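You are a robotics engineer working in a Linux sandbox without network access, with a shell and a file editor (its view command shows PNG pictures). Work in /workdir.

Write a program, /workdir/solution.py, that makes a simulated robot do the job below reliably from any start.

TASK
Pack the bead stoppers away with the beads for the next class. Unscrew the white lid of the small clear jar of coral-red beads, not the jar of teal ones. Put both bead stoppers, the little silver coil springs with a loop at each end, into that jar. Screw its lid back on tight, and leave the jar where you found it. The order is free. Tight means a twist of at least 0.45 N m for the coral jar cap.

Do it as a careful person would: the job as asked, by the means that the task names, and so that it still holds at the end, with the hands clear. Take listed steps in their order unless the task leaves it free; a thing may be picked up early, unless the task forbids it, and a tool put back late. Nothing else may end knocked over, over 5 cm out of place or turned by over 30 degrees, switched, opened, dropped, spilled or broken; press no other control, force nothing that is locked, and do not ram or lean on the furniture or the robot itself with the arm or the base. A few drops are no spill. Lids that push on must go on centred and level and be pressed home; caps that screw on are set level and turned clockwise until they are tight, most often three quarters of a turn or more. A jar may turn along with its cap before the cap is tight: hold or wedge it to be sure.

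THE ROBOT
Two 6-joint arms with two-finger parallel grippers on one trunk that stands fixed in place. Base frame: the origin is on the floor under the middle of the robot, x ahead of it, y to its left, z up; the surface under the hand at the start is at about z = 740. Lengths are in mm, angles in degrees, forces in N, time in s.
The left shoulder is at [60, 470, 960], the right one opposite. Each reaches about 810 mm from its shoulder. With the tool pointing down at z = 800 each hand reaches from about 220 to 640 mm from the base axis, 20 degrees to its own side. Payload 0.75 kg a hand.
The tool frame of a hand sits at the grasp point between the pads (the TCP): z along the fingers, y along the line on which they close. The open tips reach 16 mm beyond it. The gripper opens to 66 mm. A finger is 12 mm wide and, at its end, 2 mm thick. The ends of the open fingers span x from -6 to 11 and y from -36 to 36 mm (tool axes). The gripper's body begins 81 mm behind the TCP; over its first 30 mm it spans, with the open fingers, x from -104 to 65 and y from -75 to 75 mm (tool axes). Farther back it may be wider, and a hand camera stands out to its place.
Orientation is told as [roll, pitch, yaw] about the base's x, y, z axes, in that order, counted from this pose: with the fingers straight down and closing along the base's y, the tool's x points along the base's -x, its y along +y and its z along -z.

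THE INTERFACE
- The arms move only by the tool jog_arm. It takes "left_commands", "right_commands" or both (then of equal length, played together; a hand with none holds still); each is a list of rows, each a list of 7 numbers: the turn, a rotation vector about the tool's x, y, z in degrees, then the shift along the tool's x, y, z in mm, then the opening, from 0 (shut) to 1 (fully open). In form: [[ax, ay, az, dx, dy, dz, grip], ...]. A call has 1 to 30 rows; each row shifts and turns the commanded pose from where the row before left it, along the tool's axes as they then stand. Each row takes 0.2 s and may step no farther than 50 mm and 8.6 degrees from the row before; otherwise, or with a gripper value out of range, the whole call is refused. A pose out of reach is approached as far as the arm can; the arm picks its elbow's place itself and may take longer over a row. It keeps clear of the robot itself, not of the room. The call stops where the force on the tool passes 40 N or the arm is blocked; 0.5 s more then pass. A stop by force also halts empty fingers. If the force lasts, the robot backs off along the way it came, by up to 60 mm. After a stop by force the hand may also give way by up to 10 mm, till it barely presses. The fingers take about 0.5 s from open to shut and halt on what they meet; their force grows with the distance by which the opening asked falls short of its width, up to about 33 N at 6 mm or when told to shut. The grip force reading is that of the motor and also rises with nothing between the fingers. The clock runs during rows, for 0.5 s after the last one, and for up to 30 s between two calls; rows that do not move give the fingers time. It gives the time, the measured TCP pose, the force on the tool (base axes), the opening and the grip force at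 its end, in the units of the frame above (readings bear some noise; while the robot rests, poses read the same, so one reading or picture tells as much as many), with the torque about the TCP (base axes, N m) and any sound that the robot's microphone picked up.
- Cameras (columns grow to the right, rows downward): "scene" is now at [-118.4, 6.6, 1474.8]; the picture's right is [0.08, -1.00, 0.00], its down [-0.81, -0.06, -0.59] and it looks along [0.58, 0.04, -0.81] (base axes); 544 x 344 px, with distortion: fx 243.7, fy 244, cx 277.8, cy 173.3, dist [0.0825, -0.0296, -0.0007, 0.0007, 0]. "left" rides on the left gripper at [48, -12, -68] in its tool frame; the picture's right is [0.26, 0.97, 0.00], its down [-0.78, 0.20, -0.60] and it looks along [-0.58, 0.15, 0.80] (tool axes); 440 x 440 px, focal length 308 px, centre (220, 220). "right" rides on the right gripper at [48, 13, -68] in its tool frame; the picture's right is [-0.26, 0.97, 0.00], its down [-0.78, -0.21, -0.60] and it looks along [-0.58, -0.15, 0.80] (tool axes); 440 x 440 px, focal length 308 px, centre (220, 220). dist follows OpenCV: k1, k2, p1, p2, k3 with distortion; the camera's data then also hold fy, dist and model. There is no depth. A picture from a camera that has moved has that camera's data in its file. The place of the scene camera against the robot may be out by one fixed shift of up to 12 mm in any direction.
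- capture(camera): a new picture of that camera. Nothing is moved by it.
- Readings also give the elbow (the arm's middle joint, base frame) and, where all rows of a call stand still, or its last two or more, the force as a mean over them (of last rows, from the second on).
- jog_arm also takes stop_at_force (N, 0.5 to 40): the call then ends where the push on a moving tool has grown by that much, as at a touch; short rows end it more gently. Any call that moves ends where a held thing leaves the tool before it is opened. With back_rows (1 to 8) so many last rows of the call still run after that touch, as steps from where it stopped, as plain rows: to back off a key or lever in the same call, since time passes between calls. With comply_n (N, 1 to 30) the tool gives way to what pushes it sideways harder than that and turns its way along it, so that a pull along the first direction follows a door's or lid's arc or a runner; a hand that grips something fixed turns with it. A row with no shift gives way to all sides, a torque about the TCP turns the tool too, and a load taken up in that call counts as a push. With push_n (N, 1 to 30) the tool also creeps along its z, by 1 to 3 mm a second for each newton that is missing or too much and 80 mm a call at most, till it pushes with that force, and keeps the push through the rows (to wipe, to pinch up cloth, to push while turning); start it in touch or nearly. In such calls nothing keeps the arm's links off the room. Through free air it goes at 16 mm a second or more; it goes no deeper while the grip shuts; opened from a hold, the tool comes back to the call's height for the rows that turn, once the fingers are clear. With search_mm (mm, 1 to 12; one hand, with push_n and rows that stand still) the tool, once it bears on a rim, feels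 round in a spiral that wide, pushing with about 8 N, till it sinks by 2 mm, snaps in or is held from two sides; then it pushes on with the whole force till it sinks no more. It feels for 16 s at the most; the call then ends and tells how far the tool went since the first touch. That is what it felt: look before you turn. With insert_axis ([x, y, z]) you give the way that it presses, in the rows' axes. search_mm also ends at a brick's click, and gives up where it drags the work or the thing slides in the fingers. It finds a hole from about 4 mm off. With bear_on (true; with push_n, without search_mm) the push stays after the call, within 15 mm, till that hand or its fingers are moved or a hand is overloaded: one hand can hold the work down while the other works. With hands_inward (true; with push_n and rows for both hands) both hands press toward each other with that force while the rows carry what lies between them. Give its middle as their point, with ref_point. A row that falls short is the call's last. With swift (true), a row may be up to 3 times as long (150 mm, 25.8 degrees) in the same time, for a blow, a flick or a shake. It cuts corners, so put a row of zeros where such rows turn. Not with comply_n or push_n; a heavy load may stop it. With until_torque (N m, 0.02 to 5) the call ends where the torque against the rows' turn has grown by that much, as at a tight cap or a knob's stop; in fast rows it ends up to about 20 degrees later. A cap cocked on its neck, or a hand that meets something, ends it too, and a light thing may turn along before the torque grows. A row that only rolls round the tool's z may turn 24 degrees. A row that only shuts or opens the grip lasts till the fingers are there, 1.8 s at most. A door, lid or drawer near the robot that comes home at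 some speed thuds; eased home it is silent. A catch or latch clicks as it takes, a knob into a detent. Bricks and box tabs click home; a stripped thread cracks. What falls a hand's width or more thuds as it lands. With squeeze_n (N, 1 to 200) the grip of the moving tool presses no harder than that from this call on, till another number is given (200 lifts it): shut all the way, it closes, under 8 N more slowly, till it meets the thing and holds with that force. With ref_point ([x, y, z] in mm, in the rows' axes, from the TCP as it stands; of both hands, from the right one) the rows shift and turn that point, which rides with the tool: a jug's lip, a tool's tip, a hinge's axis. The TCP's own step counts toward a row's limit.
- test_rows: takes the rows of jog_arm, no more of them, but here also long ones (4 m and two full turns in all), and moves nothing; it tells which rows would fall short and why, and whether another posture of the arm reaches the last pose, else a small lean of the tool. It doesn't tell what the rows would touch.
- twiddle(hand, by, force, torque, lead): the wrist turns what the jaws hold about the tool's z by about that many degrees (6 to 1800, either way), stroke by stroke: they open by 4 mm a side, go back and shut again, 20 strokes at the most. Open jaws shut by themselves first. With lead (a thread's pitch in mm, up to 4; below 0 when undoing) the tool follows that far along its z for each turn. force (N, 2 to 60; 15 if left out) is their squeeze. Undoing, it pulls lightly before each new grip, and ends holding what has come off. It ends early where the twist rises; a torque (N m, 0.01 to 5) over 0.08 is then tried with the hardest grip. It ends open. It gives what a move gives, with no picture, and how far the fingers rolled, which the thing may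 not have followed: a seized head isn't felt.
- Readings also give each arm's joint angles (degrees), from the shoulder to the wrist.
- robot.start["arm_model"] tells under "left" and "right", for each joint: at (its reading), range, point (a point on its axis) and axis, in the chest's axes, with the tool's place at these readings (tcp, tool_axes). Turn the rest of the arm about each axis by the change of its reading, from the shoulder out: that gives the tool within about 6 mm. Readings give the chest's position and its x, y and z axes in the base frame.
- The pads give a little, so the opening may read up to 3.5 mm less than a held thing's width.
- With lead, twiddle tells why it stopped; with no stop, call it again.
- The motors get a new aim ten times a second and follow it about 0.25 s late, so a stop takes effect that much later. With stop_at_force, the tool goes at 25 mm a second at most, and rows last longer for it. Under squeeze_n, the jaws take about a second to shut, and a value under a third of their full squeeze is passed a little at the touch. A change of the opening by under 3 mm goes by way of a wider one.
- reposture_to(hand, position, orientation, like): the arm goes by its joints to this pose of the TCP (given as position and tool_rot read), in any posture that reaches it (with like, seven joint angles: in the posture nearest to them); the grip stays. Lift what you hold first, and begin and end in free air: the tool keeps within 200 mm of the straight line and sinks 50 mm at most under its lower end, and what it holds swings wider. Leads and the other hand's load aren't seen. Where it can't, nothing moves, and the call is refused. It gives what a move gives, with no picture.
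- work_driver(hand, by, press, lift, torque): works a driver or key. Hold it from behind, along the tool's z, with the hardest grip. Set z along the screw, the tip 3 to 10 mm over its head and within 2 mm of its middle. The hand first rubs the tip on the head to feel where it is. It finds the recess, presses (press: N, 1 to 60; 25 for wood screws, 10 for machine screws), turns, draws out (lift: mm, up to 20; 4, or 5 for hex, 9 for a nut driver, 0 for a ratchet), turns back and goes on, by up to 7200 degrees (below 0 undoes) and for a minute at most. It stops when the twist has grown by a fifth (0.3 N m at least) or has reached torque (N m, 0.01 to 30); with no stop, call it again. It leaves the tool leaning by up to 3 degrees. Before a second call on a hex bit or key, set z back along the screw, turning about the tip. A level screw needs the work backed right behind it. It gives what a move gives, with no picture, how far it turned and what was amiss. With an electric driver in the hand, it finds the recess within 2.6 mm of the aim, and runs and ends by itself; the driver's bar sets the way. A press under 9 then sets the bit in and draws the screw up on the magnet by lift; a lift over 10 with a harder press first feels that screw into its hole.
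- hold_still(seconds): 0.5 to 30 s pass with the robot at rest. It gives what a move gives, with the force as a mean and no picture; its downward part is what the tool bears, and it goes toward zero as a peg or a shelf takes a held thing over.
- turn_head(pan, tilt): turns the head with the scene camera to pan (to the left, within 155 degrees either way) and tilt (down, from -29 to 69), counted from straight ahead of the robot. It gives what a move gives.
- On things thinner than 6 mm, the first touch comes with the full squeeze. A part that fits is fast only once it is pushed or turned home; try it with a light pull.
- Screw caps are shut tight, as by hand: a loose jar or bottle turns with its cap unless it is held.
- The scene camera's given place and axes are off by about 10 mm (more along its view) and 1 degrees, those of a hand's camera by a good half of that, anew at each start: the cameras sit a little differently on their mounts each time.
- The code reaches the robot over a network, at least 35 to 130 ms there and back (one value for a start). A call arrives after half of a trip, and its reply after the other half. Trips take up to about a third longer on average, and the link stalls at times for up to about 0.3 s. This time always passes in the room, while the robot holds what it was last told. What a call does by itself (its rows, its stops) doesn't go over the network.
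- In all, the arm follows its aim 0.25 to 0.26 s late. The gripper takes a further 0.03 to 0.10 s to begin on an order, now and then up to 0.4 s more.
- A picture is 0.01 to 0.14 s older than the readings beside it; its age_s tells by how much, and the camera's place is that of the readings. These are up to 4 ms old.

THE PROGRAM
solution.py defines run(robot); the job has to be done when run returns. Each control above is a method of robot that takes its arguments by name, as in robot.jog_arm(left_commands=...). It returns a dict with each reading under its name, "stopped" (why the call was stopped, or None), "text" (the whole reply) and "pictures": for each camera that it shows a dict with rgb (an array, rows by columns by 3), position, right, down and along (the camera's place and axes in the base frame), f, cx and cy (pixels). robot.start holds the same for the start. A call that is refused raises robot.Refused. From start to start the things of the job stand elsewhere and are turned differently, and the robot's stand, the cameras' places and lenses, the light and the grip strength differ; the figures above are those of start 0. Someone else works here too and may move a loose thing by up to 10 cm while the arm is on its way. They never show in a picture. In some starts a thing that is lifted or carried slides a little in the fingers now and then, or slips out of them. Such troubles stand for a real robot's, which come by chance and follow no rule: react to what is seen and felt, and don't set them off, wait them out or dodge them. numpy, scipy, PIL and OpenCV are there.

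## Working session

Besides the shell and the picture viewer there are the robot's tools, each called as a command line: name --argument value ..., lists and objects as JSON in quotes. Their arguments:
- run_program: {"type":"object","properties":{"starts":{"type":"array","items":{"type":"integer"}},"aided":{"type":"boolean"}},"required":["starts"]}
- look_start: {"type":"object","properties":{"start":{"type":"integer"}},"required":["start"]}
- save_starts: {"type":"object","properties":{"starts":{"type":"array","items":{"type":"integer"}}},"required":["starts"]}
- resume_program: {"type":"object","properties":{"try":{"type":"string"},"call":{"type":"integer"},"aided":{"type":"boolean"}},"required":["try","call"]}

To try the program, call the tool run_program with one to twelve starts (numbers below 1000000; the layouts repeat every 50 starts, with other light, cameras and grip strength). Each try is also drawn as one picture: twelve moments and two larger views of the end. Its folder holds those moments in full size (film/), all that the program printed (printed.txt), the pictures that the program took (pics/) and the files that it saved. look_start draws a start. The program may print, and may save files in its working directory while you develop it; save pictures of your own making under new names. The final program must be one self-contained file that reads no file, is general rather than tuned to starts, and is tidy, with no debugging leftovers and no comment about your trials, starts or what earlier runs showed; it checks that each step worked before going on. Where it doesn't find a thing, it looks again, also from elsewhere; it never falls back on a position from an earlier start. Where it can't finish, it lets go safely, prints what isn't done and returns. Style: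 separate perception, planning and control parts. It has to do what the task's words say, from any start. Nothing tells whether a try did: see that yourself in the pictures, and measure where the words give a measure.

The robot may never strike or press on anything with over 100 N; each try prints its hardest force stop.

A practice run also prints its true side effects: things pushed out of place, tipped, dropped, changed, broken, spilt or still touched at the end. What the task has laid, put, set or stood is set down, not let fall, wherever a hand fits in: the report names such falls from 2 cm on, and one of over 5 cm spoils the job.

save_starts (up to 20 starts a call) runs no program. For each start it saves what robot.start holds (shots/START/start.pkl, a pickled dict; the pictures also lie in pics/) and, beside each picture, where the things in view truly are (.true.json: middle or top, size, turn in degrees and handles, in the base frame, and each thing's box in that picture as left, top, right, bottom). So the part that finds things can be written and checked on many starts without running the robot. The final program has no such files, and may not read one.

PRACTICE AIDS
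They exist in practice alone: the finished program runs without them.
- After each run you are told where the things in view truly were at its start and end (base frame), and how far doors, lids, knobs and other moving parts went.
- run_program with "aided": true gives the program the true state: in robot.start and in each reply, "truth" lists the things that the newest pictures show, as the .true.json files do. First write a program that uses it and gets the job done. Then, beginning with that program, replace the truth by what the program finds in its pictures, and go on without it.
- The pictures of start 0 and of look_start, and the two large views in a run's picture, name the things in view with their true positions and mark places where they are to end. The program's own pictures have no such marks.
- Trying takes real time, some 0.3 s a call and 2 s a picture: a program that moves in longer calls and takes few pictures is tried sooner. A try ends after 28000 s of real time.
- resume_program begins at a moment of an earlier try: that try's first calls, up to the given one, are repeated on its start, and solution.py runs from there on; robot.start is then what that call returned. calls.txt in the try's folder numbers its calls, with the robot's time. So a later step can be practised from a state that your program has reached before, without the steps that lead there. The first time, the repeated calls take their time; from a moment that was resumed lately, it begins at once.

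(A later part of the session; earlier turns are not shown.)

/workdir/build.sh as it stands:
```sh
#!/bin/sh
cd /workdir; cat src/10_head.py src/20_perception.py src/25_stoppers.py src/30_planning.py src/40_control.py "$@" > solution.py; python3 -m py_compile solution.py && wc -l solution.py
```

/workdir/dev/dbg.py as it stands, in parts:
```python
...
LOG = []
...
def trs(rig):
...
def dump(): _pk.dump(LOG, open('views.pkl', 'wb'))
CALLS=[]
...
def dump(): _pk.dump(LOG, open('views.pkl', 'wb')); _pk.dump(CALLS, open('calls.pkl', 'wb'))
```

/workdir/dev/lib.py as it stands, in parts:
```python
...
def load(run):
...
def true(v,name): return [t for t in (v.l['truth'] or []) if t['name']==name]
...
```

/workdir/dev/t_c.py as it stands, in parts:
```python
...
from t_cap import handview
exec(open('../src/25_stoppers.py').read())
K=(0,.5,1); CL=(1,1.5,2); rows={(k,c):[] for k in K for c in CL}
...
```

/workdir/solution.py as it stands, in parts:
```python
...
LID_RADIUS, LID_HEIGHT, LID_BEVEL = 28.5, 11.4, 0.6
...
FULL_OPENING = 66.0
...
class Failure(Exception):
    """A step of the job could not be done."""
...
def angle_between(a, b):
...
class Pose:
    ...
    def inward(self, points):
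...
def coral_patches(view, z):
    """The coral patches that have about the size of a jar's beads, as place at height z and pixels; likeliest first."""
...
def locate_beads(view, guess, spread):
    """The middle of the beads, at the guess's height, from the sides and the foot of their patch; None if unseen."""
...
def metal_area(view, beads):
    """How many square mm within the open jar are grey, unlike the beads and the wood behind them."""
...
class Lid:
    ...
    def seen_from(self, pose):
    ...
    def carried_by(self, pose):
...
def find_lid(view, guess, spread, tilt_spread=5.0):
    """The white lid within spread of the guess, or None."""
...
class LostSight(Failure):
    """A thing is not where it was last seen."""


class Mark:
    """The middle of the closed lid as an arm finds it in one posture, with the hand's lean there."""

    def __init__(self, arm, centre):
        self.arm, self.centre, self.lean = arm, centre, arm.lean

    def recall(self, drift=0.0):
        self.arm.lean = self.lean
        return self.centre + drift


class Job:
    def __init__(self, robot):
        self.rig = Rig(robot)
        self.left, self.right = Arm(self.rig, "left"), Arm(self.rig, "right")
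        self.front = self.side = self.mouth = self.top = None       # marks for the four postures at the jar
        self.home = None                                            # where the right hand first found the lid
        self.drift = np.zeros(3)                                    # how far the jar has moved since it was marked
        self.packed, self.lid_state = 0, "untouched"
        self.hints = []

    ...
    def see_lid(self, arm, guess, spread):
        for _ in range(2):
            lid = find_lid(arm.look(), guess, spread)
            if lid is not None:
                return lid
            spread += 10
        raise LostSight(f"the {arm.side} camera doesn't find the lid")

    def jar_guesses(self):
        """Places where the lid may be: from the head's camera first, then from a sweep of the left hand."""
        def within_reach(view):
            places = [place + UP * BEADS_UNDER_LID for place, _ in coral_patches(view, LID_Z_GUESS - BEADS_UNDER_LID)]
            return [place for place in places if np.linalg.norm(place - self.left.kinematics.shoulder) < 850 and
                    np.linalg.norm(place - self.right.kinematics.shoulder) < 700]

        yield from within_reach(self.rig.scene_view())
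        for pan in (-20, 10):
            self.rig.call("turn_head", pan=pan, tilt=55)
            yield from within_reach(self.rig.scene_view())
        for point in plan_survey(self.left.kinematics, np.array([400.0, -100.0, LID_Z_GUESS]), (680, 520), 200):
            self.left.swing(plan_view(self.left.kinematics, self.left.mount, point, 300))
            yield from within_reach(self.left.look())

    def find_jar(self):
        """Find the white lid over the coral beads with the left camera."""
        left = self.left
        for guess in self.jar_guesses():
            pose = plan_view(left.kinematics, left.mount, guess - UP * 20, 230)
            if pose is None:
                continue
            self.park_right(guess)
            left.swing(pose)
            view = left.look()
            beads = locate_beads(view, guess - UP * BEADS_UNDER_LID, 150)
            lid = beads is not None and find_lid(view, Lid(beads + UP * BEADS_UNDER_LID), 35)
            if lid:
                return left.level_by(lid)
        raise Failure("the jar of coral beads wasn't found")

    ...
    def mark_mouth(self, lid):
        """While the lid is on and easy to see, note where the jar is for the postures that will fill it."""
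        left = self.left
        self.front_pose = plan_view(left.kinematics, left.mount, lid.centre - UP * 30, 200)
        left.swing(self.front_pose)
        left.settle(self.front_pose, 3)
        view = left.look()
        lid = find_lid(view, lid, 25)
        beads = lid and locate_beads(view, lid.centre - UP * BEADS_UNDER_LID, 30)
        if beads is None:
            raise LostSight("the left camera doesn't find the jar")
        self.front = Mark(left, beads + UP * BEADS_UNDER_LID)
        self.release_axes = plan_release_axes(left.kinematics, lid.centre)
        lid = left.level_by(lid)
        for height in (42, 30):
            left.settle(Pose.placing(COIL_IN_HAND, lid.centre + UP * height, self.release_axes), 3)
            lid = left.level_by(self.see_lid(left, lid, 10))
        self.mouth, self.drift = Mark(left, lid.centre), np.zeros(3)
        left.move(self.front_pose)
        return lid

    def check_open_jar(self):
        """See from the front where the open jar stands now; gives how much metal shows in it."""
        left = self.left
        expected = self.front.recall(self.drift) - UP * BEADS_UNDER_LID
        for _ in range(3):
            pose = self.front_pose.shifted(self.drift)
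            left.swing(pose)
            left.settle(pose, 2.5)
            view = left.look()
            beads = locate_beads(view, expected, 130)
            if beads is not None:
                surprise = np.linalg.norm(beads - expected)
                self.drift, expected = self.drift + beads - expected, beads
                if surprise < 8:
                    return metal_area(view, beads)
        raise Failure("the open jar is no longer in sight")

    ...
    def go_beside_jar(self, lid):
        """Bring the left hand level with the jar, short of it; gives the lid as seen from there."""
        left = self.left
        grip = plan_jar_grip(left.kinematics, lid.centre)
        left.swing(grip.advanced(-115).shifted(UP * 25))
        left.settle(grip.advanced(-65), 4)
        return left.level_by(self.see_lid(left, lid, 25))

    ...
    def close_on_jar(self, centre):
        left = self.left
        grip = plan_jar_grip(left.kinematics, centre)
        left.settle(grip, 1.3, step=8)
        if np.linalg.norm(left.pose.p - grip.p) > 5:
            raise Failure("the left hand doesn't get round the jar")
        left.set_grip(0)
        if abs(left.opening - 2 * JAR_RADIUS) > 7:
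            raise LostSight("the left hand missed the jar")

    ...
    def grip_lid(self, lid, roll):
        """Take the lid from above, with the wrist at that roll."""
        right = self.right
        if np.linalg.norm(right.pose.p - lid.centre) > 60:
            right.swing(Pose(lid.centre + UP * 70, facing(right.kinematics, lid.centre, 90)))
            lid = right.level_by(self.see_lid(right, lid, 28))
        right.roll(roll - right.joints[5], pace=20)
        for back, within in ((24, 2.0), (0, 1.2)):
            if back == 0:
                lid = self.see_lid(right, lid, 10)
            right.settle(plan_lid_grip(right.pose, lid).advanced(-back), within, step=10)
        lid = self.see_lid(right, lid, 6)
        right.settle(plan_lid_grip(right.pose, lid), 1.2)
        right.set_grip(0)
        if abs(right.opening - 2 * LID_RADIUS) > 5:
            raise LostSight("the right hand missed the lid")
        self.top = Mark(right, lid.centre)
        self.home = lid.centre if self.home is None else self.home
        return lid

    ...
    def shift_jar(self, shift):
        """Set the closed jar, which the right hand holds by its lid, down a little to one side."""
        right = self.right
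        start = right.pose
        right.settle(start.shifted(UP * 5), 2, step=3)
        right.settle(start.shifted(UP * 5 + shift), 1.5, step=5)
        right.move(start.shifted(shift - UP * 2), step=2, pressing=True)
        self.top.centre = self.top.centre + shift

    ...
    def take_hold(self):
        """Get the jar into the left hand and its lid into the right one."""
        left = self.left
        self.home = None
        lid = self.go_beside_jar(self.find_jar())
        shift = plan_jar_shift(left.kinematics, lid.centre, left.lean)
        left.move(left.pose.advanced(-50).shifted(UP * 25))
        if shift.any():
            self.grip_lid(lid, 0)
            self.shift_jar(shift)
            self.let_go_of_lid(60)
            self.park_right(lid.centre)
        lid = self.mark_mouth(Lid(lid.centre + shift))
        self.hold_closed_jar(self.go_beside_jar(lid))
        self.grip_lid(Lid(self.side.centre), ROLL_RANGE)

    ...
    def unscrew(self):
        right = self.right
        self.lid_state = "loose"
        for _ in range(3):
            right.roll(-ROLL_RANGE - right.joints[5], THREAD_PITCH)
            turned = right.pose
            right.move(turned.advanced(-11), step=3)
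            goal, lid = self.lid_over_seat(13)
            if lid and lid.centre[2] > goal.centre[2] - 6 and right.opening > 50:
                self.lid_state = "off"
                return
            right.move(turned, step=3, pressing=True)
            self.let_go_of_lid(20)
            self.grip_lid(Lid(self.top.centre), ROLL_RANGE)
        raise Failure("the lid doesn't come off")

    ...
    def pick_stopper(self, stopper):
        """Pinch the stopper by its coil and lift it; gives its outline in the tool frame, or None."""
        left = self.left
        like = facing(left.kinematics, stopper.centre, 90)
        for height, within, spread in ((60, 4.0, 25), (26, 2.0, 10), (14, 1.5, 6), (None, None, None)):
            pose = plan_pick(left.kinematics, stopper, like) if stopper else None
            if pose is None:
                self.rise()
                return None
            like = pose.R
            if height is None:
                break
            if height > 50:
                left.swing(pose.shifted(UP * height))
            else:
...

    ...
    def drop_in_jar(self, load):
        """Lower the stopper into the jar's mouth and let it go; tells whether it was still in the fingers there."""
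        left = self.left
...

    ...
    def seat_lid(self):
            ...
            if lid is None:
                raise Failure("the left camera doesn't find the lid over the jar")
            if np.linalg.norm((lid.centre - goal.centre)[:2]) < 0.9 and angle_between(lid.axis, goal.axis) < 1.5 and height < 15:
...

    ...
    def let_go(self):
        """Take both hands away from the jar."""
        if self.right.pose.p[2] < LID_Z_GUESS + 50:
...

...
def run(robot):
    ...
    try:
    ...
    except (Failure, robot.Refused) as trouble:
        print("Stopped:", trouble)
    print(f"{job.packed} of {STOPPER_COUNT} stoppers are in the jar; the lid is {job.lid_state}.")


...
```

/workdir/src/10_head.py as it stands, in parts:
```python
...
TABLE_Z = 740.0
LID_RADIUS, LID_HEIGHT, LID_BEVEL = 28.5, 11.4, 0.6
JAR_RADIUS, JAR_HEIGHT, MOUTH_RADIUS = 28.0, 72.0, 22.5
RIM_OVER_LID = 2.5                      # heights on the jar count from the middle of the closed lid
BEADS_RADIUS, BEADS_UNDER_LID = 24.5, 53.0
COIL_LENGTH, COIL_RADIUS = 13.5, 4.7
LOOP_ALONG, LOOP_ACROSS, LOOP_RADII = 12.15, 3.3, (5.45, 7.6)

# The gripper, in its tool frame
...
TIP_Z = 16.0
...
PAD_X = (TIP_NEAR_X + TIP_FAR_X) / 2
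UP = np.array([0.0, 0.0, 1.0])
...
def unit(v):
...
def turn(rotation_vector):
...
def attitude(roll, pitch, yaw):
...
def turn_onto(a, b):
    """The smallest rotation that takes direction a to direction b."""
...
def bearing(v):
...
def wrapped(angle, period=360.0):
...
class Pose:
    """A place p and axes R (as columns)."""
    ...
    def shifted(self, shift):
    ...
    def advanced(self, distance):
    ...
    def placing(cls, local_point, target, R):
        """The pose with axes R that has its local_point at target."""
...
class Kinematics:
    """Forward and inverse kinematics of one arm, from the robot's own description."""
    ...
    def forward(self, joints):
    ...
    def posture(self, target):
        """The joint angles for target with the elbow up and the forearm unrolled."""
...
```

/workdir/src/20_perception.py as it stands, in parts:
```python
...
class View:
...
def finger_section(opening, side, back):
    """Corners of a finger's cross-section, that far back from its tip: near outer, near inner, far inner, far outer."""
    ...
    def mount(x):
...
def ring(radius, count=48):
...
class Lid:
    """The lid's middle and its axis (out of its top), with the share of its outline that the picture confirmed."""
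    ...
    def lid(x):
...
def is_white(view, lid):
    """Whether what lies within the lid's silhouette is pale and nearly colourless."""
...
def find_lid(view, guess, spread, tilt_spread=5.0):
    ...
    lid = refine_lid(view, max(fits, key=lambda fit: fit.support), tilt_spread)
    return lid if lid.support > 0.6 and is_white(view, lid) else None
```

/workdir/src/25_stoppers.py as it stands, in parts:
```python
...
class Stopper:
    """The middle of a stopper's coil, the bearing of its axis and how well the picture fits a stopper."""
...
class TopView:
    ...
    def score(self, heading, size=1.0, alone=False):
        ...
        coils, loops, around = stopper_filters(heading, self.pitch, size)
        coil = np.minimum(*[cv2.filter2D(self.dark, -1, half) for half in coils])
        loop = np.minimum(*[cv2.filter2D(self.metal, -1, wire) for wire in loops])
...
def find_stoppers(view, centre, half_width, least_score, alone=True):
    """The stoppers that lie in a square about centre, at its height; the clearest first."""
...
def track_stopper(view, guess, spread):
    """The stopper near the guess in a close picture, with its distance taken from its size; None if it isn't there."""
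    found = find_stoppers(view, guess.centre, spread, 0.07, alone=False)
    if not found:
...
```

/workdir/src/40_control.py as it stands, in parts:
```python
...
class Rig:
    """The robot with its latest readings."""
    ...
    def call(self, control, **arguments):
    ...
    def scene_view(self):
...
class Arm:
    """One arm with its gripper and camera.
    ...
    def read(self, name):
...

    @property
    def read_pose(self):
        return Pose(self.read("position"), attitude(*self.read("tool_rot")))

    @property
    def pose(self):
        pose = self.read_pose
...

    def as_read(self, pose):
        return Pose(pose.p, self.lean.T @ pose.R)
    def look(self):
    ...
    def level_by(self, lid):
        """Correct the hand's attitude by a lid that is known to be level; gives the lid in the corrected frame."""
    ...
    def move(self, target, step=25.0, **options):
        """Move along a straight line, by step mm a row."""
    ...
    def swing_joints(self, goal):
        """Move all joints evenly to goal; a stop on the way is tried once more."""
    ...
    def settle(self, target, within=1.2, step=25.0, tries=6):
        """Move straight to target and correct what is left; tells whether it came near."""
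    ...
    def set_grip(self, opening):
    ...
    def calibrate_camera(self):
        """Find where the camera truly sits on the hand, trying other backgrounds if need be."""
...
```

```bash
cd /workdir; cp -r src src_v1; python3 - <<'E'
import re
def sub(f,a,b,n=1):
    s=open(f).read(); assert s.count(a)>=1,(f,a); open(f,'w').write(s.replace(a,b) if n==0 else s.replace(a,b,n))
P='src/20_perception.py'
sub(P,'''    return lid if lid.support > 0.6 and is_white(view, lid) else None''',
'''    from_below = (view.camera.p - lid.centre) @ lid.axis < 0
    return lid if lid.support > 0.6 and (from_below or is_white(view, lid)) else None''')
S='src/25_stoppers.py'
sub(S,'''cv2.filter2D(self.dark, -1, half) for half in coils''','''cv2.filter2D(self.dark + 0.7 * self.metal, -1, half) for half in coils''')
sub(S,'''    found = find_stoppers(view, guess.centre, spread, 0.07, alone=False)''','''    found = find_stoppers(view, guess.centre, spread, 0.08, alone=False)''')
H='src/10_head.py'
sub(H,'''BEADS_RADIUS, BEADS_UNDER_LID = 24.5, 53.0
''','''BEADS_RADIUS, BEADS_UNDER_LID = 24.5, 53.0
BLOCK_SIZE = 60.0                       # the cube on which the jar stands
LID_Z = TABLE_Z + BLOCK_SIZE + JAR_HEIGHT - RIM_OVER_LID
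''')
E
cat > src/30_planning.py <<'E'


# ---------------------------------------------------------------------------------------------------------------------
# Planning
# ---------------------------------------------------------------------------------------------------------------------

JAR_IN_HAND = np.array([PAD_X, 0.0, 9.0])       # where the held point of each thing lies in the tool frame
LID_IN_HAND = Lid([0.0, 0.0, 9.3], -UP)
COIL_IN_HAND = np.array([PAD_X, 0.0, TIP_Z - COIL_RADIUS])
MOUTH_IN_SIGHT = np.array([14.0, 0.0, 60.0])    # just ahead of the fingers and well within the camera's picture
HOLD_UNDER_LID, HOLD_PITCH = 41.0, 5.0
PICK_OPENING = 25.0
TRAVEL_Z = LID_Z + 45.0                         # at this height a hand passes over the jar
LONGEST_SHIFT = 22.0                            # the jar stands safely this far off the middle of its block
ROLL_RANGE = 163.0


def reaches(kinematics, pose, least_bend=50.0):
    """Whether the arm gets there clear of its stops and with the elbow bent enough to move finely."""
    if np.linalg.norm(pose.advanced(-kinematics.hand_length).p - kinematics.shoulder) > kinematics.arm_length:
        return False
    joints = kinematics.posture(pose)
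    within = np.all((joints > kinematics.limits[:, 0] + 1.5) & (joints < kinematics.limits[:, 1] - 1.5))
    return within and joints[2] > least_bend and np.linalg.norm(kinematics.forward(joints).p - pose.p) < 1


def jar_clearance(pose, opening, jar):
    """How far the hand stays from the jar and its block on its way straight down to pose."""
    def box(*spans):
        return list(itertools.product(*(np.linspace(low, high, int((high - low) / 15) + 2) for low, high in spans)))

    fingers = [finger_section(opening, side, back) for side in (-1, 1) for back in range(0, 100, 5)]
    body, camera = box((-104, 65), (-75, 75), (-180, -81)), box((25, 75), (-40, 40), (-81, -55))
    points = pose.outward(np.vstack([*fingers, body, camera])) - jar
    beside_jar = np.hypot(np.linalg.norm(points[:, :2], axis=1) - JAR_RADIUS, np.clip(points[:, 2] - LID_HEIGHT, 0, None))
    beside_block = np.abs(points[:, :2]).max(1) - BLOCK_SIZE / 2
    inside = (np.linalg.norm(points[:, :2], axis=1) < JAR_RADIUS) & (points[:, 2] < LID_HEIGHT)
    return np.where(inside, 0.0, np.where(points[:, 2] < 10 - JAR_HEIGHT, beside_block, beside_jar)).min()


def facing(kinematics, point, pitch):
    """Tool axes with the fingers pointing from the shoulder toward point, that many degrees below level."""
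    return attitude(0, pitch - 90, bearing(point - kinematics.shoulder))


def outward(kinematics, point):
    return unit((point - kinematics.shoulder) * [1, 1, 0])


def at_travel_height(pose):
    return pose.shifted(UP * max(TRAVEL_Z - pose.p[2], 0.0))


def plan_view(kinematics, mount, point, distance):
    """A pose from which the camera sees point, clear of the fingers and as steeply as it can: from that distance, or
    from farther off if the hand would be too low."""
    sight = mount.R @ unit(np.array([0.0, -0.25, 1.0]))
    for pitch in range(110, 35, -5):
        pose = Pose.placing(mount.p + distance * sight, point, facing(kinematics, point, pitch))
        ray = pose.R @ sight
        pose = pose.shifted(ray * max(TRAVEL_Z - 10 - pose.p[2], 0.0) / ray[2])
        if reaches(kinematics, pose):
            return pose
    return None


def plan_survey(xs, ys, z, first):
    """A grid of points to look at, each the nearest to the one before."""
    points, route = [np.array([x, y, z]) for x in xs for y in ys], [first]
    while points:
        route.append(points.pop(int(np.argmin(np.linalg.norm(np.array(points) - route[-1], axis=1)))))
    return route[1:]


def plan_jar_grip(kinematics, lid_centre):
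    """The hand around the jar's wall, from the side."""
    return Pose.placing(JAR_IN_HAND, lid_centre - UP * HOLD_UNDER_LID, facing(kinematics, lid_centre, HOLD_PITCH))


def plan_jar_shift(kinematics, lid_centre, lean):
    """The least shift of the jar that lets this arm hold it, as a vector."""
    for distance in np.arange(0, LONGEST_SHIFT + 1, 2.0):
        shift = -distance * outward(kinematics, lid_centre)
        grip = plan_jar_grip(kinematics, lid_centre + shift)
        if reaches(kinematics, Pose(grip.p, lean.T @ grip.R), least_bend=40):
            break
    return shift


def plan_lid_grip(hand, lid, in_hand=LID_IN_HAND):
    """The pose, rolled as the hand is now, that brings in_hand (in the tool frame) onto lid."""
    return Pose.placing(in_hand.centre, lid.centre, turn_onto(hand.R @ in_hand.axis, lid.axis) @ hand.R)


def pick_pose(stopper, axes):
    """The fingers on both sides of the coil, with these axes relative to the stopper's heading."""
    return Pose.placing(COIL_IN_HAND, stopper.centre, turn(UP * stopper.heading) @ axes)


def plan_pick(kinematics, stopper, jar):
    """The axes for pick_pose that are as upright as the reach and the jar allow; None if there are none."""
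    usual = facing(kinematics, stopper.centre, 90)[:, 0] @ turn(UP * stopper.heading)
    choices = [(abs(along) + 2.5 * abs(across) - 12 * usual @ axes[:, 0], axes)
               for along in range(-45, 46, 5) for across in range(-25, 26, 5) for yaw in (0, 180)
               for axes in [attitude(across, 0, 0) @ turn([0, along, 0]) if yaw == 0 else
                            attitude(across, 0, 0) @ turn([0, along, 0]) @ turn(UP * 180)]]
    choices.sort(key=lambda choice: choice[0])
    for least_bend, least_clearance in ((50, 20), (38, 6)):
        for _, axes in choices:
            pose = pick_pose(stopper, axes)
            if jar_clearance(pose, PICK_OPENING, jar) > least_clearance and reaches(kinematics, pose, least_bend):
                return axes
    return None


def stopper_points(stopper):
    """Points on the outside of the stopper's coil (the first 24) and loops."""
    c, s, zero = ring(1.0, 12).T
    parts = [np.c_[zero + end * COIL_LENGTH / 2, COIL_RADIUS * c, COIL_RADIUS * s] for end in (-1, 1)]
    parts += [np.c_[end * LOOP_ALONG + LOOP_RADII[0] * c, LOOP_ACROSS + LOOP_RADII[1] * s, zero] for end in (-1, 1)]
    return Pose(stopper.centre, turn(UP * stopper.heading)).outward(np.vstack(parts))


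def plan_release_axes(kinematics, mouth):
    """A slant at which the arm reaches over the jar's mouth and a stopper goes in end first."""
    for pitch in range(46, 19, -3):
        axes = facing(kinematics, mouth, pitch)
        if reaches(kinematics, Pose.placing(COIL_IN_HAND, mouth, axes)):
            break
    return axes


def plan_release(mouth, axes, load, opening):
    """The pose with the load (points in the tool frame) centred in the jar, as deep as the opened fingers can go."""
    spread = load @ axes.T
    over_rim = Pose(mouth - (spread.min(0) + spread.max(0)) / 2, axes)
    fingers = np.vstack([finger_section(opening, side, back) for side in (-1, 1) for back in range(62)])
    fingers = over_rim.outward(fingers) - mouth
    over_wall = np.linalg.norm(fingers[:, :2], axis=1) > MOUTH_RADIUS - 2.0
    return over_rim.shifted(UP * (3.0 - fingers[over_wall, 2].min()))
E
cd dev; cat > t_d.py <<'E'
from lib import *
st=pickle.load(open('../shots/0/start.pkl','rb')); K=Kinematics(st,'left')
print(K.arm_length,K.hand_length,K.limits)
for r in (500,550,600,650,700,750):
    p=K.shoulder*[1,1,0]+r*unit(np.array([.7,-.7,0]))+UP*745
    for pitch in (90,70,50):
        pose=Pose.placing(COIL_IN_HAND,p,facing(K,p,pitch)); t=time.time(); q=K.posture(pose)
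        print(r,pitch,q,round(np.linalg.norm(pose.advanced(-K.hand_length).p-K.shoulder)),round(time.time()-t,3))
t=time.time(); print(jar_clearance(pose,25,np.array([400,-100,869.])),time.time()-t)
E
python3 t_d.py
```

```text
605.8580548933273 199.7152723253781 [[-175.  175.]
 [-104.   70.]
 [   2.  178.]
 [-175.  175.]
 [-105.  126.]
 [-175.  175.]]
500 90 [45.  45.7 79.1  0.  55.3 -0.1] 503 0.014
500 70 [ 45.   36.7 100.6   0.   22.7  -0.1] 431 0.013
500 50 [ 45.   35.2 116.   -0.  -11.1  -0. ] 370 0.024
550 90 [45.  55.2 59.6  0.  65.2 -0.1] 553 0.02
550 70 [45.  43.6 86.3  0.  30.2 -0.1] 481 0.018
550 50 [ 45.   40.2 103.6  -0.   -3.8  -0. ] 420 0.039
600 90 [45.  73.3 23.   0.  83.7 -0.1] 603 0.016
600 70 [45.  51.9 69.   0.  39.2 -0.1] 531 0.012
600 50 [45.  46.3 89.7  0.   4.  -0. ] 469 0.037
650 90 [45.  75.1 19.6  0.  79.4 -0.1] 653 0.073
650 70 [45.  63.9 44.5  0.  51.7 -0.1] 581 0.013
650 50 [45.  53.8 73.4  0.  12.9 -0.1] 519 0.013
700 90 [45.  76.1 18.   0.  74.7 -0.1] 703 0.076
700 70 [45.  77.  18.5  0.  61.6 -0.1] 630 0.093
700 50 [45.  64.  51.6  0.  24.5 -0.1] 569 0.018
750 90 [45.  75.1 21.3  0.  64.  -0.1] 753 0.089
750 70 [45.  77.8 18.   0.  55.9 -0.1] 680 0.073
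750 50 [45.  82.3 14.3  0.  42.1 -0.1] 619 0.075
32.47604518390679 0.0008435249328613281
```

```bash
cd /workdir/dev; cat > t_e.py <<'E'
from lib import *
out=[]
for s in range(40):
    st=pickle.load(open(f'../shots/{s}/start.pkl','rb')); K=Kinematics(st,'left'); KR=Kinematics(st,'right')
    T=json.load(open(f'../shots/{s}/pics/000_scene.true.json'))['things']
    J=np.array([t for t in T if t['name']=='coral jar cap'][0]['centre'],float)
    for t in T:
        if 'stopper' in t['name']:
            c=np.array(t['centre'],float); h=t.get('yaw',t.get('turn')); t0=time.time()
            ax=plan_pick(K,Stopper(c,h,1),J); dt=time.time()-t0
            R=None if ax is None else pick_pose(Stopper(c,h,1),ax).R
            out.append((np.linalg.norm((c-K.shoulder)[:2]),s,c[:2],round(np.linalg.norm((c-KR.shoulder)[:2])),round(wrapped(h-bearing(c-K.shoulder),180)),None if R is None else np.degrees(np.arcsin([R[2,0],R[2,1]])),round(dt,1)))
out.sort(key=lambda o:-o[0]); print(len(out))
for o in out[:30]: print(round(o[0]),*o[1:])
E
python3 t_e.py
```

```text
80
635 35 [457. -26.] 596 -88 [-0. 20.] 0.6
628 36 [525.  48.] 696 26 [-20.  -0.] 0.1
627 33 [524.  48.] 695 81 [ -4.8 -15. ] 0.7
627 14 [529.  54.] 703 -71 [-4.8 15. ] 0.5
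627 4 [527.  52.] 700 18 [-20.   0.] 0.1
603 16 [453.  12.] 622 -23 [-15.   0.] 0.1
603 14 [407. -23.] 566 -43 [-15.   0.] 0.1
602 38 [484.  43.] 666 -87 [ 0. 10.] 0.5
601 20 [430.  -4.] 595 23 [-10.   0.] 0.1
600 37 [537. 106.] 748 -60 [-20.  -0.] 0.2
599 10 [468.  32.] 647 -28 [-10.  -0.] 0.1
597 8 [539. 114.] 755 -89 [ 0. 10.] 0.5
589 37 [451.  30.] 635 55 [-10.  -0.] 0.1
588 16 [504.  85.] 711 36 [-10.   0.] 0.1
587 26 [507.  89.] 716 61 [-15.  -0.] 0.2
576 0 [439.  37.] 633 -43 [-5.  0.] 0.0
575 19 [438.  37.] 632 -25 [-5.  0.] 0.0
565 10 [428.  42.] 630 -55 [0. 0.] 0.0
564 31 [454.  67.] 666 -43 [0. 0.] 0.0
561 24 [387.  14.] 584 48 [0. 0.] 0.0
559 28 [483. 105.] 714 -67 [0. 0.] 0.0
558 8 [368.   5.] 566 89 [0. 0.] 0.0
555 25 [477. 103.] 709 -56 [0. 0.] 0.0
555 4 [474. 100.] 704 -48 [0. 0.] 0.0
553 39 [410.  42.] 620 -32 [0. 0.] 0.0
547 1 [443.  79.] 670 80 [0. 0.] 0.0
544 31 [481. 126.] 730 -50 [0. 0.] 0.0
543 18 [432.  74.] 659 65 [0. 0.] 0.0
538 6 [305.  -9.] 522 84 [0. 0.] 0.0
535 38 [431.  85.] 668 -32 [0. 0.] 0.0
```

```bash
cd /workdir; python3 - <<'E'
def sub(f,a,b):
    s=open(f).read(); assert s.count(a)==1,(f,a); open(f,'w').write(s.replace(a,b))
sub('src/30_planning.py','''    choices = [(abs(along) + 2.5 * abs(across) - 12 * usual @ axes[:, 0], axes)
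               for along in range(-45, 46, 5) for across in range(-25, 26, 5) for yaw in (0, 180)
               for axes in [attitude(across, 0, 0) @ turn([0, along, 0]) if yaw == 0 else
                            attitude(across, 0, 0) @ turn([0, along, 0]) @ turn(UP * 180)]]
    choices.sort''','''    choices = []
    for along, across, roll in itertools.product(range(-45, 46, 5), range(-40, 41, 5), (0, 180)):
        axes = attitude(across, 0, 0) @ turn([0, along, 0]) @ turn(UP * roll)
        choices.append((abs(along) + 2.5 * abs(across) - 12 * usual @ axes[:, 0], axes))
    choices.sort''')
sub('src/30_planning.py','''            if jar_clearance(pose, PICK_OPENING, jar) > least_clearance and reaches(kinematics, pose, least_bend):''',
'''            if reaches(kinematics, pose, least_bend) and jar_clearance(pose, PICK_OPENING, jar) > least_clearance:''')
sub('src/30_planning.py','''    if np.linalg.norm(pose.advanced(-kinematics.hand_length).p - kinematics.shoulder) > kinematics.arm_length:
        return False
''','''    span = np.linalg.norm(pose.advanced(-kinematics.hand_length).p - kinematics.shoulder)
    if span > kinematics.arm_length * np.cos(np.radians(least_bend - 14) / 2):
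        return False
''')
E
python3 -c "
import numpy as np
for q,d in ((59.6,553),(44.5,581),(51.6,569),(23,603),(100.6,431)): print(q,d,605.86*np.cos(np.radians(q-14)/2), 2*np.degrees(np.arccos(d/605.86)))"
cat > src/50_task.py <<'E'


# ---------------------------------------------------------------------------------------------------------------------
# The job
# ---------------------------------------------------------------------------------------------------------------------

STOPPER_COUNT = 2
THREAD_PITCH, THREAD_TURN = 3.5, 255.0
SEATED_HEIGHT = 3.5                     # of a lid that rests on the neck, over its place when closed
TIGHT_TORQUE, TORQUE_MARGIN = 0.45, 0.15


class LostSight(Failure):
    """A thing is not where it was last seen."""


class Mark:
    """The middle of the closed lid as an arm finds it in one posture, with the hand's lean there."""

    def __init__(self, arm, centre):
        self.arm, self.centre, self.lean = arm, centre, arm.lean

    def recall(self, drift=0.0):
        self.arm.lean = self.lean
        return self.centre + drift


def see_lid(arm, guess, spread):
    for _ in range(2):
        lid = find_lid(arm.look(), guess, spread)
        if lid is not None:
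            return lid
        spread += 10
    raise LostSight(f"the {arm.side} camera doesn't find the lid")


class Jar:
    """Finding, holding, opening and closing the jar."""

    def __init__(self, rig, left, right):
        self.rig, self.left, self.right = rig, left, right
        self.front = self.side = self.mouth = self.top = None       # marks for the four postures at the jar
        self.front_pose = self.release_axes = None                  # the left hand's stand-off, and its slant at the mouth
        self.seat = None                                            # the closed lid, in the holding left hand's frame
        self.home = None                                            # where the right hand first found the lid
        self.drift = np.zeros(3)                                    # how far the jar has moved since it was marked
        self.lid_state = "untouched"

    @property
    def centre(self):
        return self.mouth.centre + self.drift

    # --- Finding it --------------------------------------------------------------------------------------------------

    def guesses(self):
        """Places where the lid may be: from the head's camera first, then from a sweep of the left hand."""
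        def within_reach(view):
            places = [place + UP * BEADS_UNDER_LID for place, _ in coral_patches(view, LID_Z - BEADS_UNDER_LID)]
            return [place for place in places if np.linalg.norm(place - left.kinematics.shoulder) < 850 and
                    np.linalg.norm(place - self.right.kinematics.shoulder) < 700]

        left = self.left
        yield from within_reach(self.rig.scene_view())
        for pan in (-20, 10):
            self.rig.call("turn_head", pan=pan, tilt=55)
            yield from within_reach(self.rig.scene_view())
        for point in plan_survey((330, 470), (-200, 0, 200), LID_Z, left.pose.p):
            self.park_right(point)
            left.swing(plan_view(left.kinematics, left.mount, point, 300))
            yield from within_reach(left.look())

    def find(self):
        """Find the white lid over the coral beads with the left camera."""
        left = self.left
        for guess in self.guesses():
            pose = plan_view(left.kinematics, left.mount, guess - UP * 20, 230)
            if pose is None:
                continue
            self.park_right(guess)
            left.swing(pose)
            view = left.look()
            beads = locate_beads(view, guess - UP * BEADS_UNDER_LID, 150)
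            lid = beads is not None and find_lid(view, Lid(beads + UP * BEADS_UNDER_LID), 35)
            if lid:
                return left.level_by(lid)
        raise Failure("the jar of coral beads wasn't found")

    def park_right(self, place):
        """Swing the right hand about its shoulder to the right of that place, out of the left hand's way."""
        right = self.right
        offset = (place - right.kinematics.shoulder)[:2]
        goal = bearing(offset) - np.degrees(250 / np.linalg.norm(offset))
        swing = goal - bearing(right.pose.p - right.kinematics.shoulder)
        if swing < -1:
            right.swing_joints(right.joints + [swing * right.kinematics.axes[0][2], 0, 0, 0, 0, 0])

    def mark_mouth(self, lid):
        """While the lid is on and easy to see, note where the jar is for the postures that will fill it."""
        left = self.left
        self.front_pose = plan_view(left.kinematics, left.mount, lid.centre - UP * 30, 200)
        left.swing(self.front_pose)
        left.settle(self.front_pose, 3)
        view = left.look()
        lid = find_lid(view, lid, 25)
        beads = lid and locate_beads(view, lid.centre - UP * BEADS_UNDER_LID, 30)
        if beads is None:
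            raise LostSight("the left camera doesn't find the jar")
        self.front = Mark(left, beads + UP * BEADS_UNDER_LID)
        self.release_axes = plan_release_axes(left.kinematics, lid.centre)
        lid = left.level_by(lid)
        left.settle(Pose.placing(MOUTH_IN_SIGHT, lid.centre, self.release_axes), 3)
        for _ in range(2):
            lid = left.level_by(see_lid(left, lid, 10))
        self.mouth, self.drift = Mark(left, lid.centre), np.zeros(3)
        left.move(self.front_pose)
        return lid

    def inspect(self):
        """See from the front where the open jar stands now; gives that view and where the beads are in it."""
        left = self.left
        expected = self.front.recall(self.drift) - UP * BEADS_UNDER_LID
        for _ in range(3):
            pose = self.front_pose.shifted(self.drift)
            left.swing(pose)
            left.settle(pose, 2.5)
            view = left.look()
            beads = locate_beads(view, expected, 130)
            if beads is not None:
                surprise = np.linalg.norm(beads - expected)
                self.drift, expected = self.drift + beads - expected, beads
                if surprise < 8:
                    return view, beads
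        raise Failure("the open jar is no longer in sight")

    # --- The left hand on the jar ------------------------------------------------------------------------------------

    def go_beside(self, lid):
        """Bring the left hand level with the jar, short of it; gives the lid as seen from there."""
        left = self.left
        grip = plan_jar_grip(left.kinematics, lid.centre)
        left.swing(grip.advanced(-115).shifted(UP * 25))
        left.settle(grip.advanced(-65), 4)
        return left.level_by(see_lid(left, lid, 25))

    def hold_closed(self, lid):
        left = self.left
        for back, within in ((24, 2.0), (0, 1.5)):
            left.settle(plan_jar_grip(left.kinematics, lid.centre).advanced(-back), within, step=12)
            lid = left.level_by(see_lid(left, lid, 7))
        self.clasp(lid.centre)
        self.seat = see_lid(left, lid, 5).seen_from(left.pose)
        self.side = Mark(left, left.pose.outward(self.seat.centre))

    def hold_open(self):
        left = self.left
        centre = self.side.recall(self.drift)
        grip = plan_jar_grip(left.kinematics, centre)
        left.swing(grip.advanced(-115).shifted(UP * 25))
        for back, within in ((65, 4.0), (24, 1.5)):
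            left.settle(grip.advanced(-back), within)
        self.clasp(centre)
        self.seat = Lid(left.pose.inward(centre) * [1, 0, 1] + self.seat.centre * [0, 1, 0], self.seat.axis)

    def clasp(self, centre):
        left = self.left
        grip = plan_jar_grip(left.kinematics, centre)
        left.settle(grip, 1.3, step=8)
        if np.linalg.norm(left.pose.p - grip.p) > 5:
            raise LostSight("the left hand doesn't get round the jar")
        left.set_grip(0)
        if abs(left.opening - 2 * JAR_RADIUS) > 7:
            raise LostSight("the left hand missed the jar")

    def unclasp(self):
        left = self.left
        held = left.pose
        left.set_grip(FULL_OPENING)
        left.move(held.advanced(-65), step=12)
        left.move(held.advanced(-115).shifted(UP * 50))

    # --- The right hand on the lid -----------------------------------------------------------------------------------

    def grip_lid(self, lid, roll):
        """Take the lid from above, with the wrist at that roll."""
        right = self.right
        if np.linalg.norm(right.pose.p - lid.centre) > 60:
            right.swing(Pose(lid.centre + UP * 70, facing(right.kinematics, lid.centre, 90)))
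            lid = right.level_by(see_lid(right, lid, 28))
        right.roll(roll - right.joints[5], pace=20)
        for back, within, spread in ((24, 2.0, 10), (0, 1.2, 6)):
            right.settle(plan_lid_grip(right.pose, lid).advanced(-back), within, step=10)
            lid = see_lid(right, lid, spread)
        right.settle(plan_lid_grip(right.pose, lid), 1.2)
        right.set_grip(0)
        if abs(right.opening - 2 * LID_RADIUS) > 5:
            raise LostSight("the right hand missed the lid")
        return lid

    def let_go_of_lid(self, height):
        self.right.set_grip(FULL_OPENING)
        self.right.move(self.right.pose.advanced(-height), step=8)

    def regrip_lid(self, roll):
        lid = self.lid_in_hand().carried_by(self.right.pose)
        self.let_go_of_lid(20)
        self.grip_lid(lid, roll)

    def lid_in_hand(self):
        """The held lid in the right hand's frame."""
        right = self.right
        if right.opening < 40:
            raise Failure("the lid has slipped out of the right hand")
        lid = find_lid(right.look(), LID_IN_HAND.carried_by(right.pose), 12, tilt_spread=10)
        return lid.seen_from(right.pose) if lid else LID_IN_HAND

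    def lid_over_seat(self, height):
        """The place at that height over the closed lid's, and the lid as the left camera sees it (or None)."""
        seat = self.seat.carried_by(self.left.pose)
        goal = Lid(seat.centre + seat.axis * height, seat.axis)
        return goal, find_lid(self.left.look(), goal, 12, tilt_spread=3)

    def lid_lies_at(self, height, within):
        goal, lid = self.lid_over_seat(height)
        return lid is not None and abs(lid.centre[2] - goal.centre[2]) < within and angle_between(lid.axis, goal.axis) < 4

    def shift(self, shift):
        """Set the closed jar, which the right hand holds by its lid, down a little to one side."""
        right = self.right
        start = right.pose
        right.settle(start.shifted(UP * 5), 2, step=3)
        right.settle(start.shifted(UP * 5 + shift), 1.5, step=5)
        right.move(start.shifted(shift - UP * 2), step=2, pressing=True)

    # --- Opening -----------------------------------------------------------------------------------------------------

    def open(self):
        for attempts_left in (2, 1, 0):
            try:
                self.take_hold()
                break
            except LostSight:
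                self.let_go()
                if not attempts_left:
                    raise
        self.unscrew()
        self.right.move(self.right.pose.shifted(UP * 20), step=10)
        self.park_right(self.top.centre)
        self.unclasp()

    def take_hold(self):
        """Get the jar into the left hand and its lid into the right one."""
        left = self.left
        lid = self.go_beside(self.find())
        shift = plan_jar_shift(left.kinematics, lid.centre, left.lean)
        left.move(left.pose.advanced(-50).shifted(UP * 25))
        if shift.any():
            found = self.grip_lid(lid, 0).centre
            self.home = found if self.home is None else self.home
            self.shift(shift)
            self.let_go_of_lid(60)
            self.park_right(lid.centre)
        lid = self.mark_mouth(Lid(lid.centre + shift))
        self.hold_closed(self.go_beside(lid))
        self.top = Mark(self.right, self.grip_lid(Lid(self.side.centre), ROLL_RANGE).centre)
        self.home = self.top.centre if self.home is None else self.home

    def unscrew(self):
        right = self.right
        self.lid_state = "loose"
        for _ in range(3):
            right.roll(-ROLL_RANGE - right.joints[5], THREAD_PITCH)
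            turned = right.pose
            right.move(turned.advanced(-11), step=3)
            goal, lid = self.lid_over_seat(13)
            if lid and lid.centre[2] > goal.centre[2] - 6:
                self.lid_state = "off"
                return
            right.move(turned, step=3, pressing=True)
            self.regrip_lid(ROLL_RANGE)
        raise Failure("the lid doesn't come off")

    # --- Closing -----------------------------------------------------------------------------------------------------

    def close(self):
        self.hold_open()
        for _ in range(3):
            self.seat_lid()
            if self.screw_on():
                return
            self.unscrew()
        raise Failure("the lid doesn't go on straight")

    def seat_lid(self):
        """Bring the lid over the jar, line it up by the left camera and set it on the neck."""
        right = self.right
        centre = self.top.recall(self.drift)
        in_hand = self.lid_in_hand()
        if np.linalg.norm(right.pose.p - centre) > 60:
            over = Pose(centre + UP * 35, facing(right.kinematics, centre, 90))
            right.swing_joints(np.r_[right.kinematics.posture(right.as_read(over))[:5], -ROLL_RANGE])
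            in_hand = self.lid_in_hand()
        right.settle(plan_lid_grip(right.pose, Lid(centre + UP * 15), in_hand), 2, step=8)
        for _ in range(3):
            miss = self.line_up_lid(in_hand)
            right.move(right.pose.shifted(miss - UP * 11), step=2, pressing=True)
            self.lid_state = "loose"
            if self.lid_lies_at(SEATED_HEIGHT, 2.0):
                break
            right.move(right.pose.shifted(UP * 8), step=3)
        else:
            raise Failure("the lid doesn't sit on the neck")
        in_hand = self.lid_in_hand()
        if np.linalg.norm(in_hand.centre[:2]) > 2.5 or angle_between(in_hand.axis, LID_IN_HAND.axis) > 4:
            right.roll(20, THREAD_PITCH)
            self.regrip_lid(-ROLL_RANGE)

    def line_up_lid(self, in_hand):
        """Bring the lid level and 11 mm over its closed place; gives the shift that is still missing."""
        right = self.right
        for tries_left in range(4, -1, -1):
            goal, lid = self.lid_over_seat(11)
            if lid is None:
                raise Failure("the left camera doesn't find the lid over the jar")
            miss = goal.centre - lid.centre
            if not tries_left or np.linalg.norm(miss[:2]) < 0.9 and angle_between(lid.axis, goal.axis) < 1.5:
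                return miss
            target = Lid(right.pose.outward(in_hand.centre) + miss, goal.axis)
            right.settle(plan_lid_grip(right.pose, target, Lid(in_hand.centre, right.pose.R.T @ lid.axis)), 0.9, step=5)

    def screw_on(self):
        """Turn the lid clockwise until it is tight; tells whether it went down straight."""
        right = self.right
        turned, drag = 0.0, 0.2
        while turned < 2.5 * THREAD_TURN:
            if right.joints[5] > ROLL_RANGE - 25:
                self.regrip_lid(-ROLL_RANGE)
            start = right.joints[5]
            room, free = ROLL_RANGE - 15 - start, THREAD_TURN - 50 - turned
            if free > 10:
                stopped = right.roll(min(room, free), THREAD_PITCH, until_torque=0.35)
                drag = drag if stopped else np.clip(right.twist, 0.08, 0.3)
            else:
                stopped = right.roll(room, THREAD_PITCH, pace=3, until_torque=0.25)
            torque = self.tighten(drag) if stopped else 0.0
            if torque > 0.25:
                closed = self.lid_lies_at(0, 2.0)
                if closed and torque > TIGHT_TORQUE:
                    self.lid_state = "tight"
                return closed
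            turned += max(right.joints[5] - start, 10)
        return False

    def tighten(self, drag):
        """Wind the wrist up in small steps; gives the greatest torque beyond its own drag."""
        right = self.right
        start, peak = right.joints[5], 0.0
        for _ in range(25):
            right.roll(0.7)
            peak = max(peak, right.twist - drag)
            if peak > TIGHT_TORQUE + TORQUE_MARGIN or right.joints[5] > start + 9:
                break
        return peak

    def put_home(self):
        """Let go of the closed jar, and set it back if it has strayed from where it was found."""
        right = self.right
        self.let_go_of_lid(25)
        self.unclasp()
        for _ in range(2):
            lid = see_lid(right, Lid(LID_IN_HAND.carried_by(right.pose.advanced(25)).centre), 12)
            if np.linalg.norm((self.home - lid.centre)[:2]) < 5:
                return
            self.shift((self.home - self.grip_lid(lid, 0).centre) * [1, 1, 0])
            self.let_go_of_lid(25)

    def let_go(self):
        """Take both hands away from the jar."""
        if self.right.pose.p[2] < LID_Z + 50:
            self.let_go_of_lid(60)
        if self.left.pose.p[2] < LID_Z and self.left.pose.R[2, 2] > -0.4:
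            self.unclasp()


class Packer:
    """Finding the stoppers and putting them into the open jar, with the left hand."""

    FAINT, CLEAR = 0.055, 0.075         # scores of a stopper from afar

    def __init__(self, arm, jar):
        self.arm, self.jar = arm, jar
        self.hints, self.examined = [], []
        self.packed = 0

    def note(self, view, centre, half_width):
        """Keep what may be stoppers on the table as hints; gives the clear ones."""
        found = find_stoppers(view, np.r_[centre[:2], TABLE_Z + COIL_RADIUS], half_width, self.FAINT)
        for stopper in found:
            known = self.hints + (self.examined if stopper.score < self.CLEAR else [])
            if all(np.linalg.norm(stopper.centre - place) > 40 for place in known):
                self.hints.append(stopper.centre)
        return [stopper for stopper in found if stopper.score > self.CLEAR]

    def search(self):
        """Look at the hinted places, then all over the table, and give each stopper that shows."""
        arm, jar = self.arm, self.jar.centre
        survey = plan_survey(jar[0] + np.array([-70, 80]), jar[1] + np.array([360, 200, 40, -120]), TABLE_Z, jar + [0, 250, 0])
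        self.examined = []
        for _ in range(20):
            if not self.hints and not survey:
                return
            point = (self.hints or survey).pop(0)
            pose = plan_view(arm.kinematics, arm.mount, point, 270)
            if pose is None:
                continue
            self.jar.park_right(point)
            arm.swing(pose)
            self.examined.append(point)
            for stopper in self.note(arm.look(), point, 160)[:1]:
                self.hints = [hint for hint in self.hints if np.linalg.norm(hint - stopper.centre) > 40]
                yield stopper

    def holds_stopper(self):
        return self.arm.grip == 0 and 4.5 < self.arm.opening < 18

    def pick(self, stopper):
        """Pinch the stopper by its coil and lift it; gives its outline in the tool frame, or None."""
        arm = self.arm
        axes = plan_pick(arm.kinematics, stopper, self.jar.centre)
        if axes is None:
            return None
        last_seen = stopper.centre
        arm.swing(at_travel_height(pick_pose(stopper, axes)))
        for height, within, spread in ((60, 4.0, 35), (26, 2.0, 10), (14, 1.5, 6)):
            arm.settle(pick_pose(stopper, axes).shifted(UP * height), within, step=max(12, height / 3), tries=4)
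            stopper = track_stopper(arm.look(), stopper, spread)
            if stopper is None:
                self.rise()
                self.hints.insert(0, last_seen)
                return None
            if arm.opening > PICK_OPENING + 5:
                arm.set_grip(PICK_OPENING)
        pose = pick_pose(stopper, axes)
        arm.settle(pose.shifted(UP * 14), 1.4, step=8, tries=4)
        arm.move(pose.shifted(-UP * 4), step=4, pressing=True)
        arm.set_grip(0)
        load = Pose(np.r_[arm.pose.p[:2], pose.p[2]], arm.pose.R).inward(stopper_points(stopper))
        load[:, 1] -= load[:24, 1].mean()
        if not self.holds_stopper():
            arm.set_grip(PICK_OPENING)
        self.rise()
        if self.holds_stopper():
            return load
        self.hints.insert(0, last_seen)
        return None

    def rise(self):
        arm = self.arm
        if arm.pose.p[2] < TABLE_Z + 50:
            arm.move(arm.pose.shifted(UP * 25), step=8)
        arm.move(at_travel_height(arm.pose))
        if not self.holds_stopper():
            arm.set_grip(FULL_OPENING)

    def put_in(self, load):
        """Lower the stopper into the jar's mouth and let it go; tells whether it was still in the fingers there."""
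        arm, jar = self.arm, self.jar
        jar.inspect()
        opening = max(arm.opening + 7, 20.0)
        pose = plan_release(jar.mouth.recall(jar.drift) + UP * RIM_OVER_LID, jar.release_axes, load, opening)
        for height, within, step in ((30, 3.0, 25), (16, 1.5, 8), (0, 2.5, 5)):
            if self.holds_stopper():
                arm.settle(pose.shifted(UP * height), within, step, tries=4)
        held = self.holds_stopper()
        if held:
            arm.set_grip(opening)
        if arm.pose.p[2] < pose.p[2] + 35:
            arm.move(Pose([*arm.pose.p[:2], pose.p[2] + 35], arm.pose.R), step=8)
        arm.set_grip(FULL_OPENING)
        return held

    def pack(self):
        metal = metal_area(*self.jar.inspect())
        for _ in range(4 * STOPPER_COUNT):
            load = next((load for load in map(self.pick, self.search()) if load is not None), None)
            if load is None:
                return
            self.put_in(load)
            before, metal = metal, metal_area(*self.jar.inspect())
            self.packed += metal > before + 25
            if self.packed == STOPPER_COUNT:
                return


def run(robot):
    rig = Rig(robot)
    left, right = Arm(rig, "left"), Arm(rig, "right")
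    jar = Jar(rig, left, right)
    packer = Packer(left, jar)
    try:
        left.calibrate_camera()
        right.calibrate_camera()
        packer.note(left.look(), np.array([400.0, 100.0]), 220)
        jar.open()
        packer.pack()
        jar.close()
        jar.put_home()
        jar.let_go()
    except (Failure, robot.Refused) as trouble:
        print("Stopped:", trouble)
    print(f"{packer.packed} of {STOPPER_COUNT} stoppers are in the jar; the lid is {jar.lid_state}.")
E
python3 - <<'E'
def sub(f,a,b):
    s=open(f).read(); assert s.count(a)==1,(f,a); open(f,'w').write(s.replace(a,b))
sub('/workdir/src/40_control.py','''    def as_read(self, pose):''','''    @property
    def twist(self):
        """The torque against a clockwise turn, as seen from above."""
        return self.read("ft_torque")[2]

    def as_read(self, pose):''')
E
cat > dev/trace.py <<'E'


import functools as _ft, traceback as _tb
_RIG = []
_ri = Rig.__init__
def _rinit(self, robot): _ri(self, robot); _RIG.append(self)
Rig.__init__ = _rinit
def _short(r):
    if isinstance(r, Lid): return f"lid{r.centre} ax{r.axis[:2]*57.3} s{r.support:.2f}"
    if isinstance(r, Stopper): return f"st{r.centre} h{r.heading} s{r.score:.2f}"
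    if isinstance(r, View): return ''
    if isinstance(r, (tuple, list)): return ' '.join(_short(x) for x in r)
    if isinstance(r, np.ndarray): return str(r) if r.size <= 3 else f"mid{r[:24].mean(0)}"
    return f"{r:.2f}" if isinstance(r, (float, np.floating)) else str(r)
_F = open('trace.txt', 'w')
def note(*a): print(*a, file=_F, flush=True)
def _wrap(name, fn):
    @_ft.wraps(fn)
    def w(*a, **k):
        rig = _RIG[0]
        try: r = fn(*a, **k)
        except Failure as e:
            if not getattr(e, 'told', 0): e.told = 1; note(f"{rig.reading['time']:.0f}", name, 'RAISED', e, f"v{len(LOG)-1}", trs(rig))
            raise
        note(f"{rig.reading['time']:.0f}", name, '' if r is None else _short(r), f"op {rig.reading['left_opening']}/{rig.reading['right_opening']} v{len(LOG)-1}", f"drift{a[0].drift}" if name == 'inspect' else '',
             trs(rig) if name in ('inspect', 'lid_over_seat', 'hold_closed', 'pick', 'lid_in_hand') else '')
        return r
    return w
for _c in (Jar, Packer) + tuple(globals()[n] for n in ('LidHand', 'Rescue') if n in globals()):
    for _n, _f in list(vars(_c).items()):
        if callable(_f) and _n not in ('__init__', 'holds_stopper', 'guesses', 'search', 'rise', 'park_right'): setattr(_c, _n, _wrap(_n, _f))
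see_lid = _wrap('see_lid', see_lid); metal_area = _wrap('metal', metal_area)
_settle = Arm.settle
def _s(self, target, within=1.2, *a, **k):
    t, n = self.rig.reading['time'], len(CALLS); r = _settle(self, target, within, *a, **k)
    note(f"   {self.side[0]} settle<{within} n{len(CALLS)-n} miss{self.pose.p-target.p} q{self.joints[1:3]}", '' if r else 'FAILED'); return r
Arm.settle = _s
_play = Arm.play
_OP = {}
def _p(self, rows, **o):
    r = _play(self, rows, **o); R = self.rig.reading
    if r: note(f"   !! {self.side} {R['time']} {r[:90]} F{self.read('ft_force')} T{self.read('ft_torque')} q{self.joints}")
    if len(rows) == 1 and rows[0][2] and abs(rows[0][2]) < 1: note('   twist', self.read('ft_torque')[2], round(self.joints[5], 1))
    for s in ('left', 'right'):
        g = self.grip if s == self.side else _OP.get(s, (1, 0))[0]
        if s in _OP and _OP[s][0] == g == 0 and abs(_OP[s][1] - R[s + '_opening']) > 0.6: note(f"   ## {s} opening {_OP[s][1]} -> {R[s + '_opening']} at {R['time']} pos {R[s + '_position']}")
        _OP[s] = (g, R[s + '_opening'])
    snd = [l for l in R['text'].split('\n') if _re.search('sound|thud|click|crack|heard|microphone', l)]
    if snd: note('   ## sound', R['time'], snd)
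    return r
Arm.play = _p
_track = track_stopper
def track_stopper(view, guess, spread):
    r = _track(view, guess, spread); note('   track', _short(r), r and view.tool.inward(r.centre), f"v{len(LOG)-1}"); return r
_run = run
def run(robot):
    try: _run(robot)
    finally: dump()
E
./build.sh src/50_task.py dev/dbg.py dev/trace.py; python3 -m pyflakes solution.py 2>&1 | head; cd dev; python3 t_e.py | head -8
```

```text
59.6 553 558.5200090214089 48.2230226421771
44.5 581 584.5260480149246 32.94036186401158
51.6 569 573.5369207336959 40.17778330229198
23 603 603.9923358155529 11.138725286609061
100.6 431 440.92840295419757 89.30449409812506
1476 solution.py
python3.13: No module named pyflakes
80
635 35 [457. -26.] 596 -88 [-0. 20.] 0.1
628 36 [525.  48.] 696 26 [-20.  -0.] 0.1
627 33 [524.  48.] 695 81 [ -4.8 -15. ] 0.1
627 14 [529.  54.] 703 -71 [-4.8 15. ] 0.1
627 4 [527.  52.] 700 18 [-20.   0.] 0.1
603 16 [453.  12.] 622 -23 [-15.   0.] 0.1
603 14 [407. -23.] 566 -43 [-15.   0.] 0.1
```

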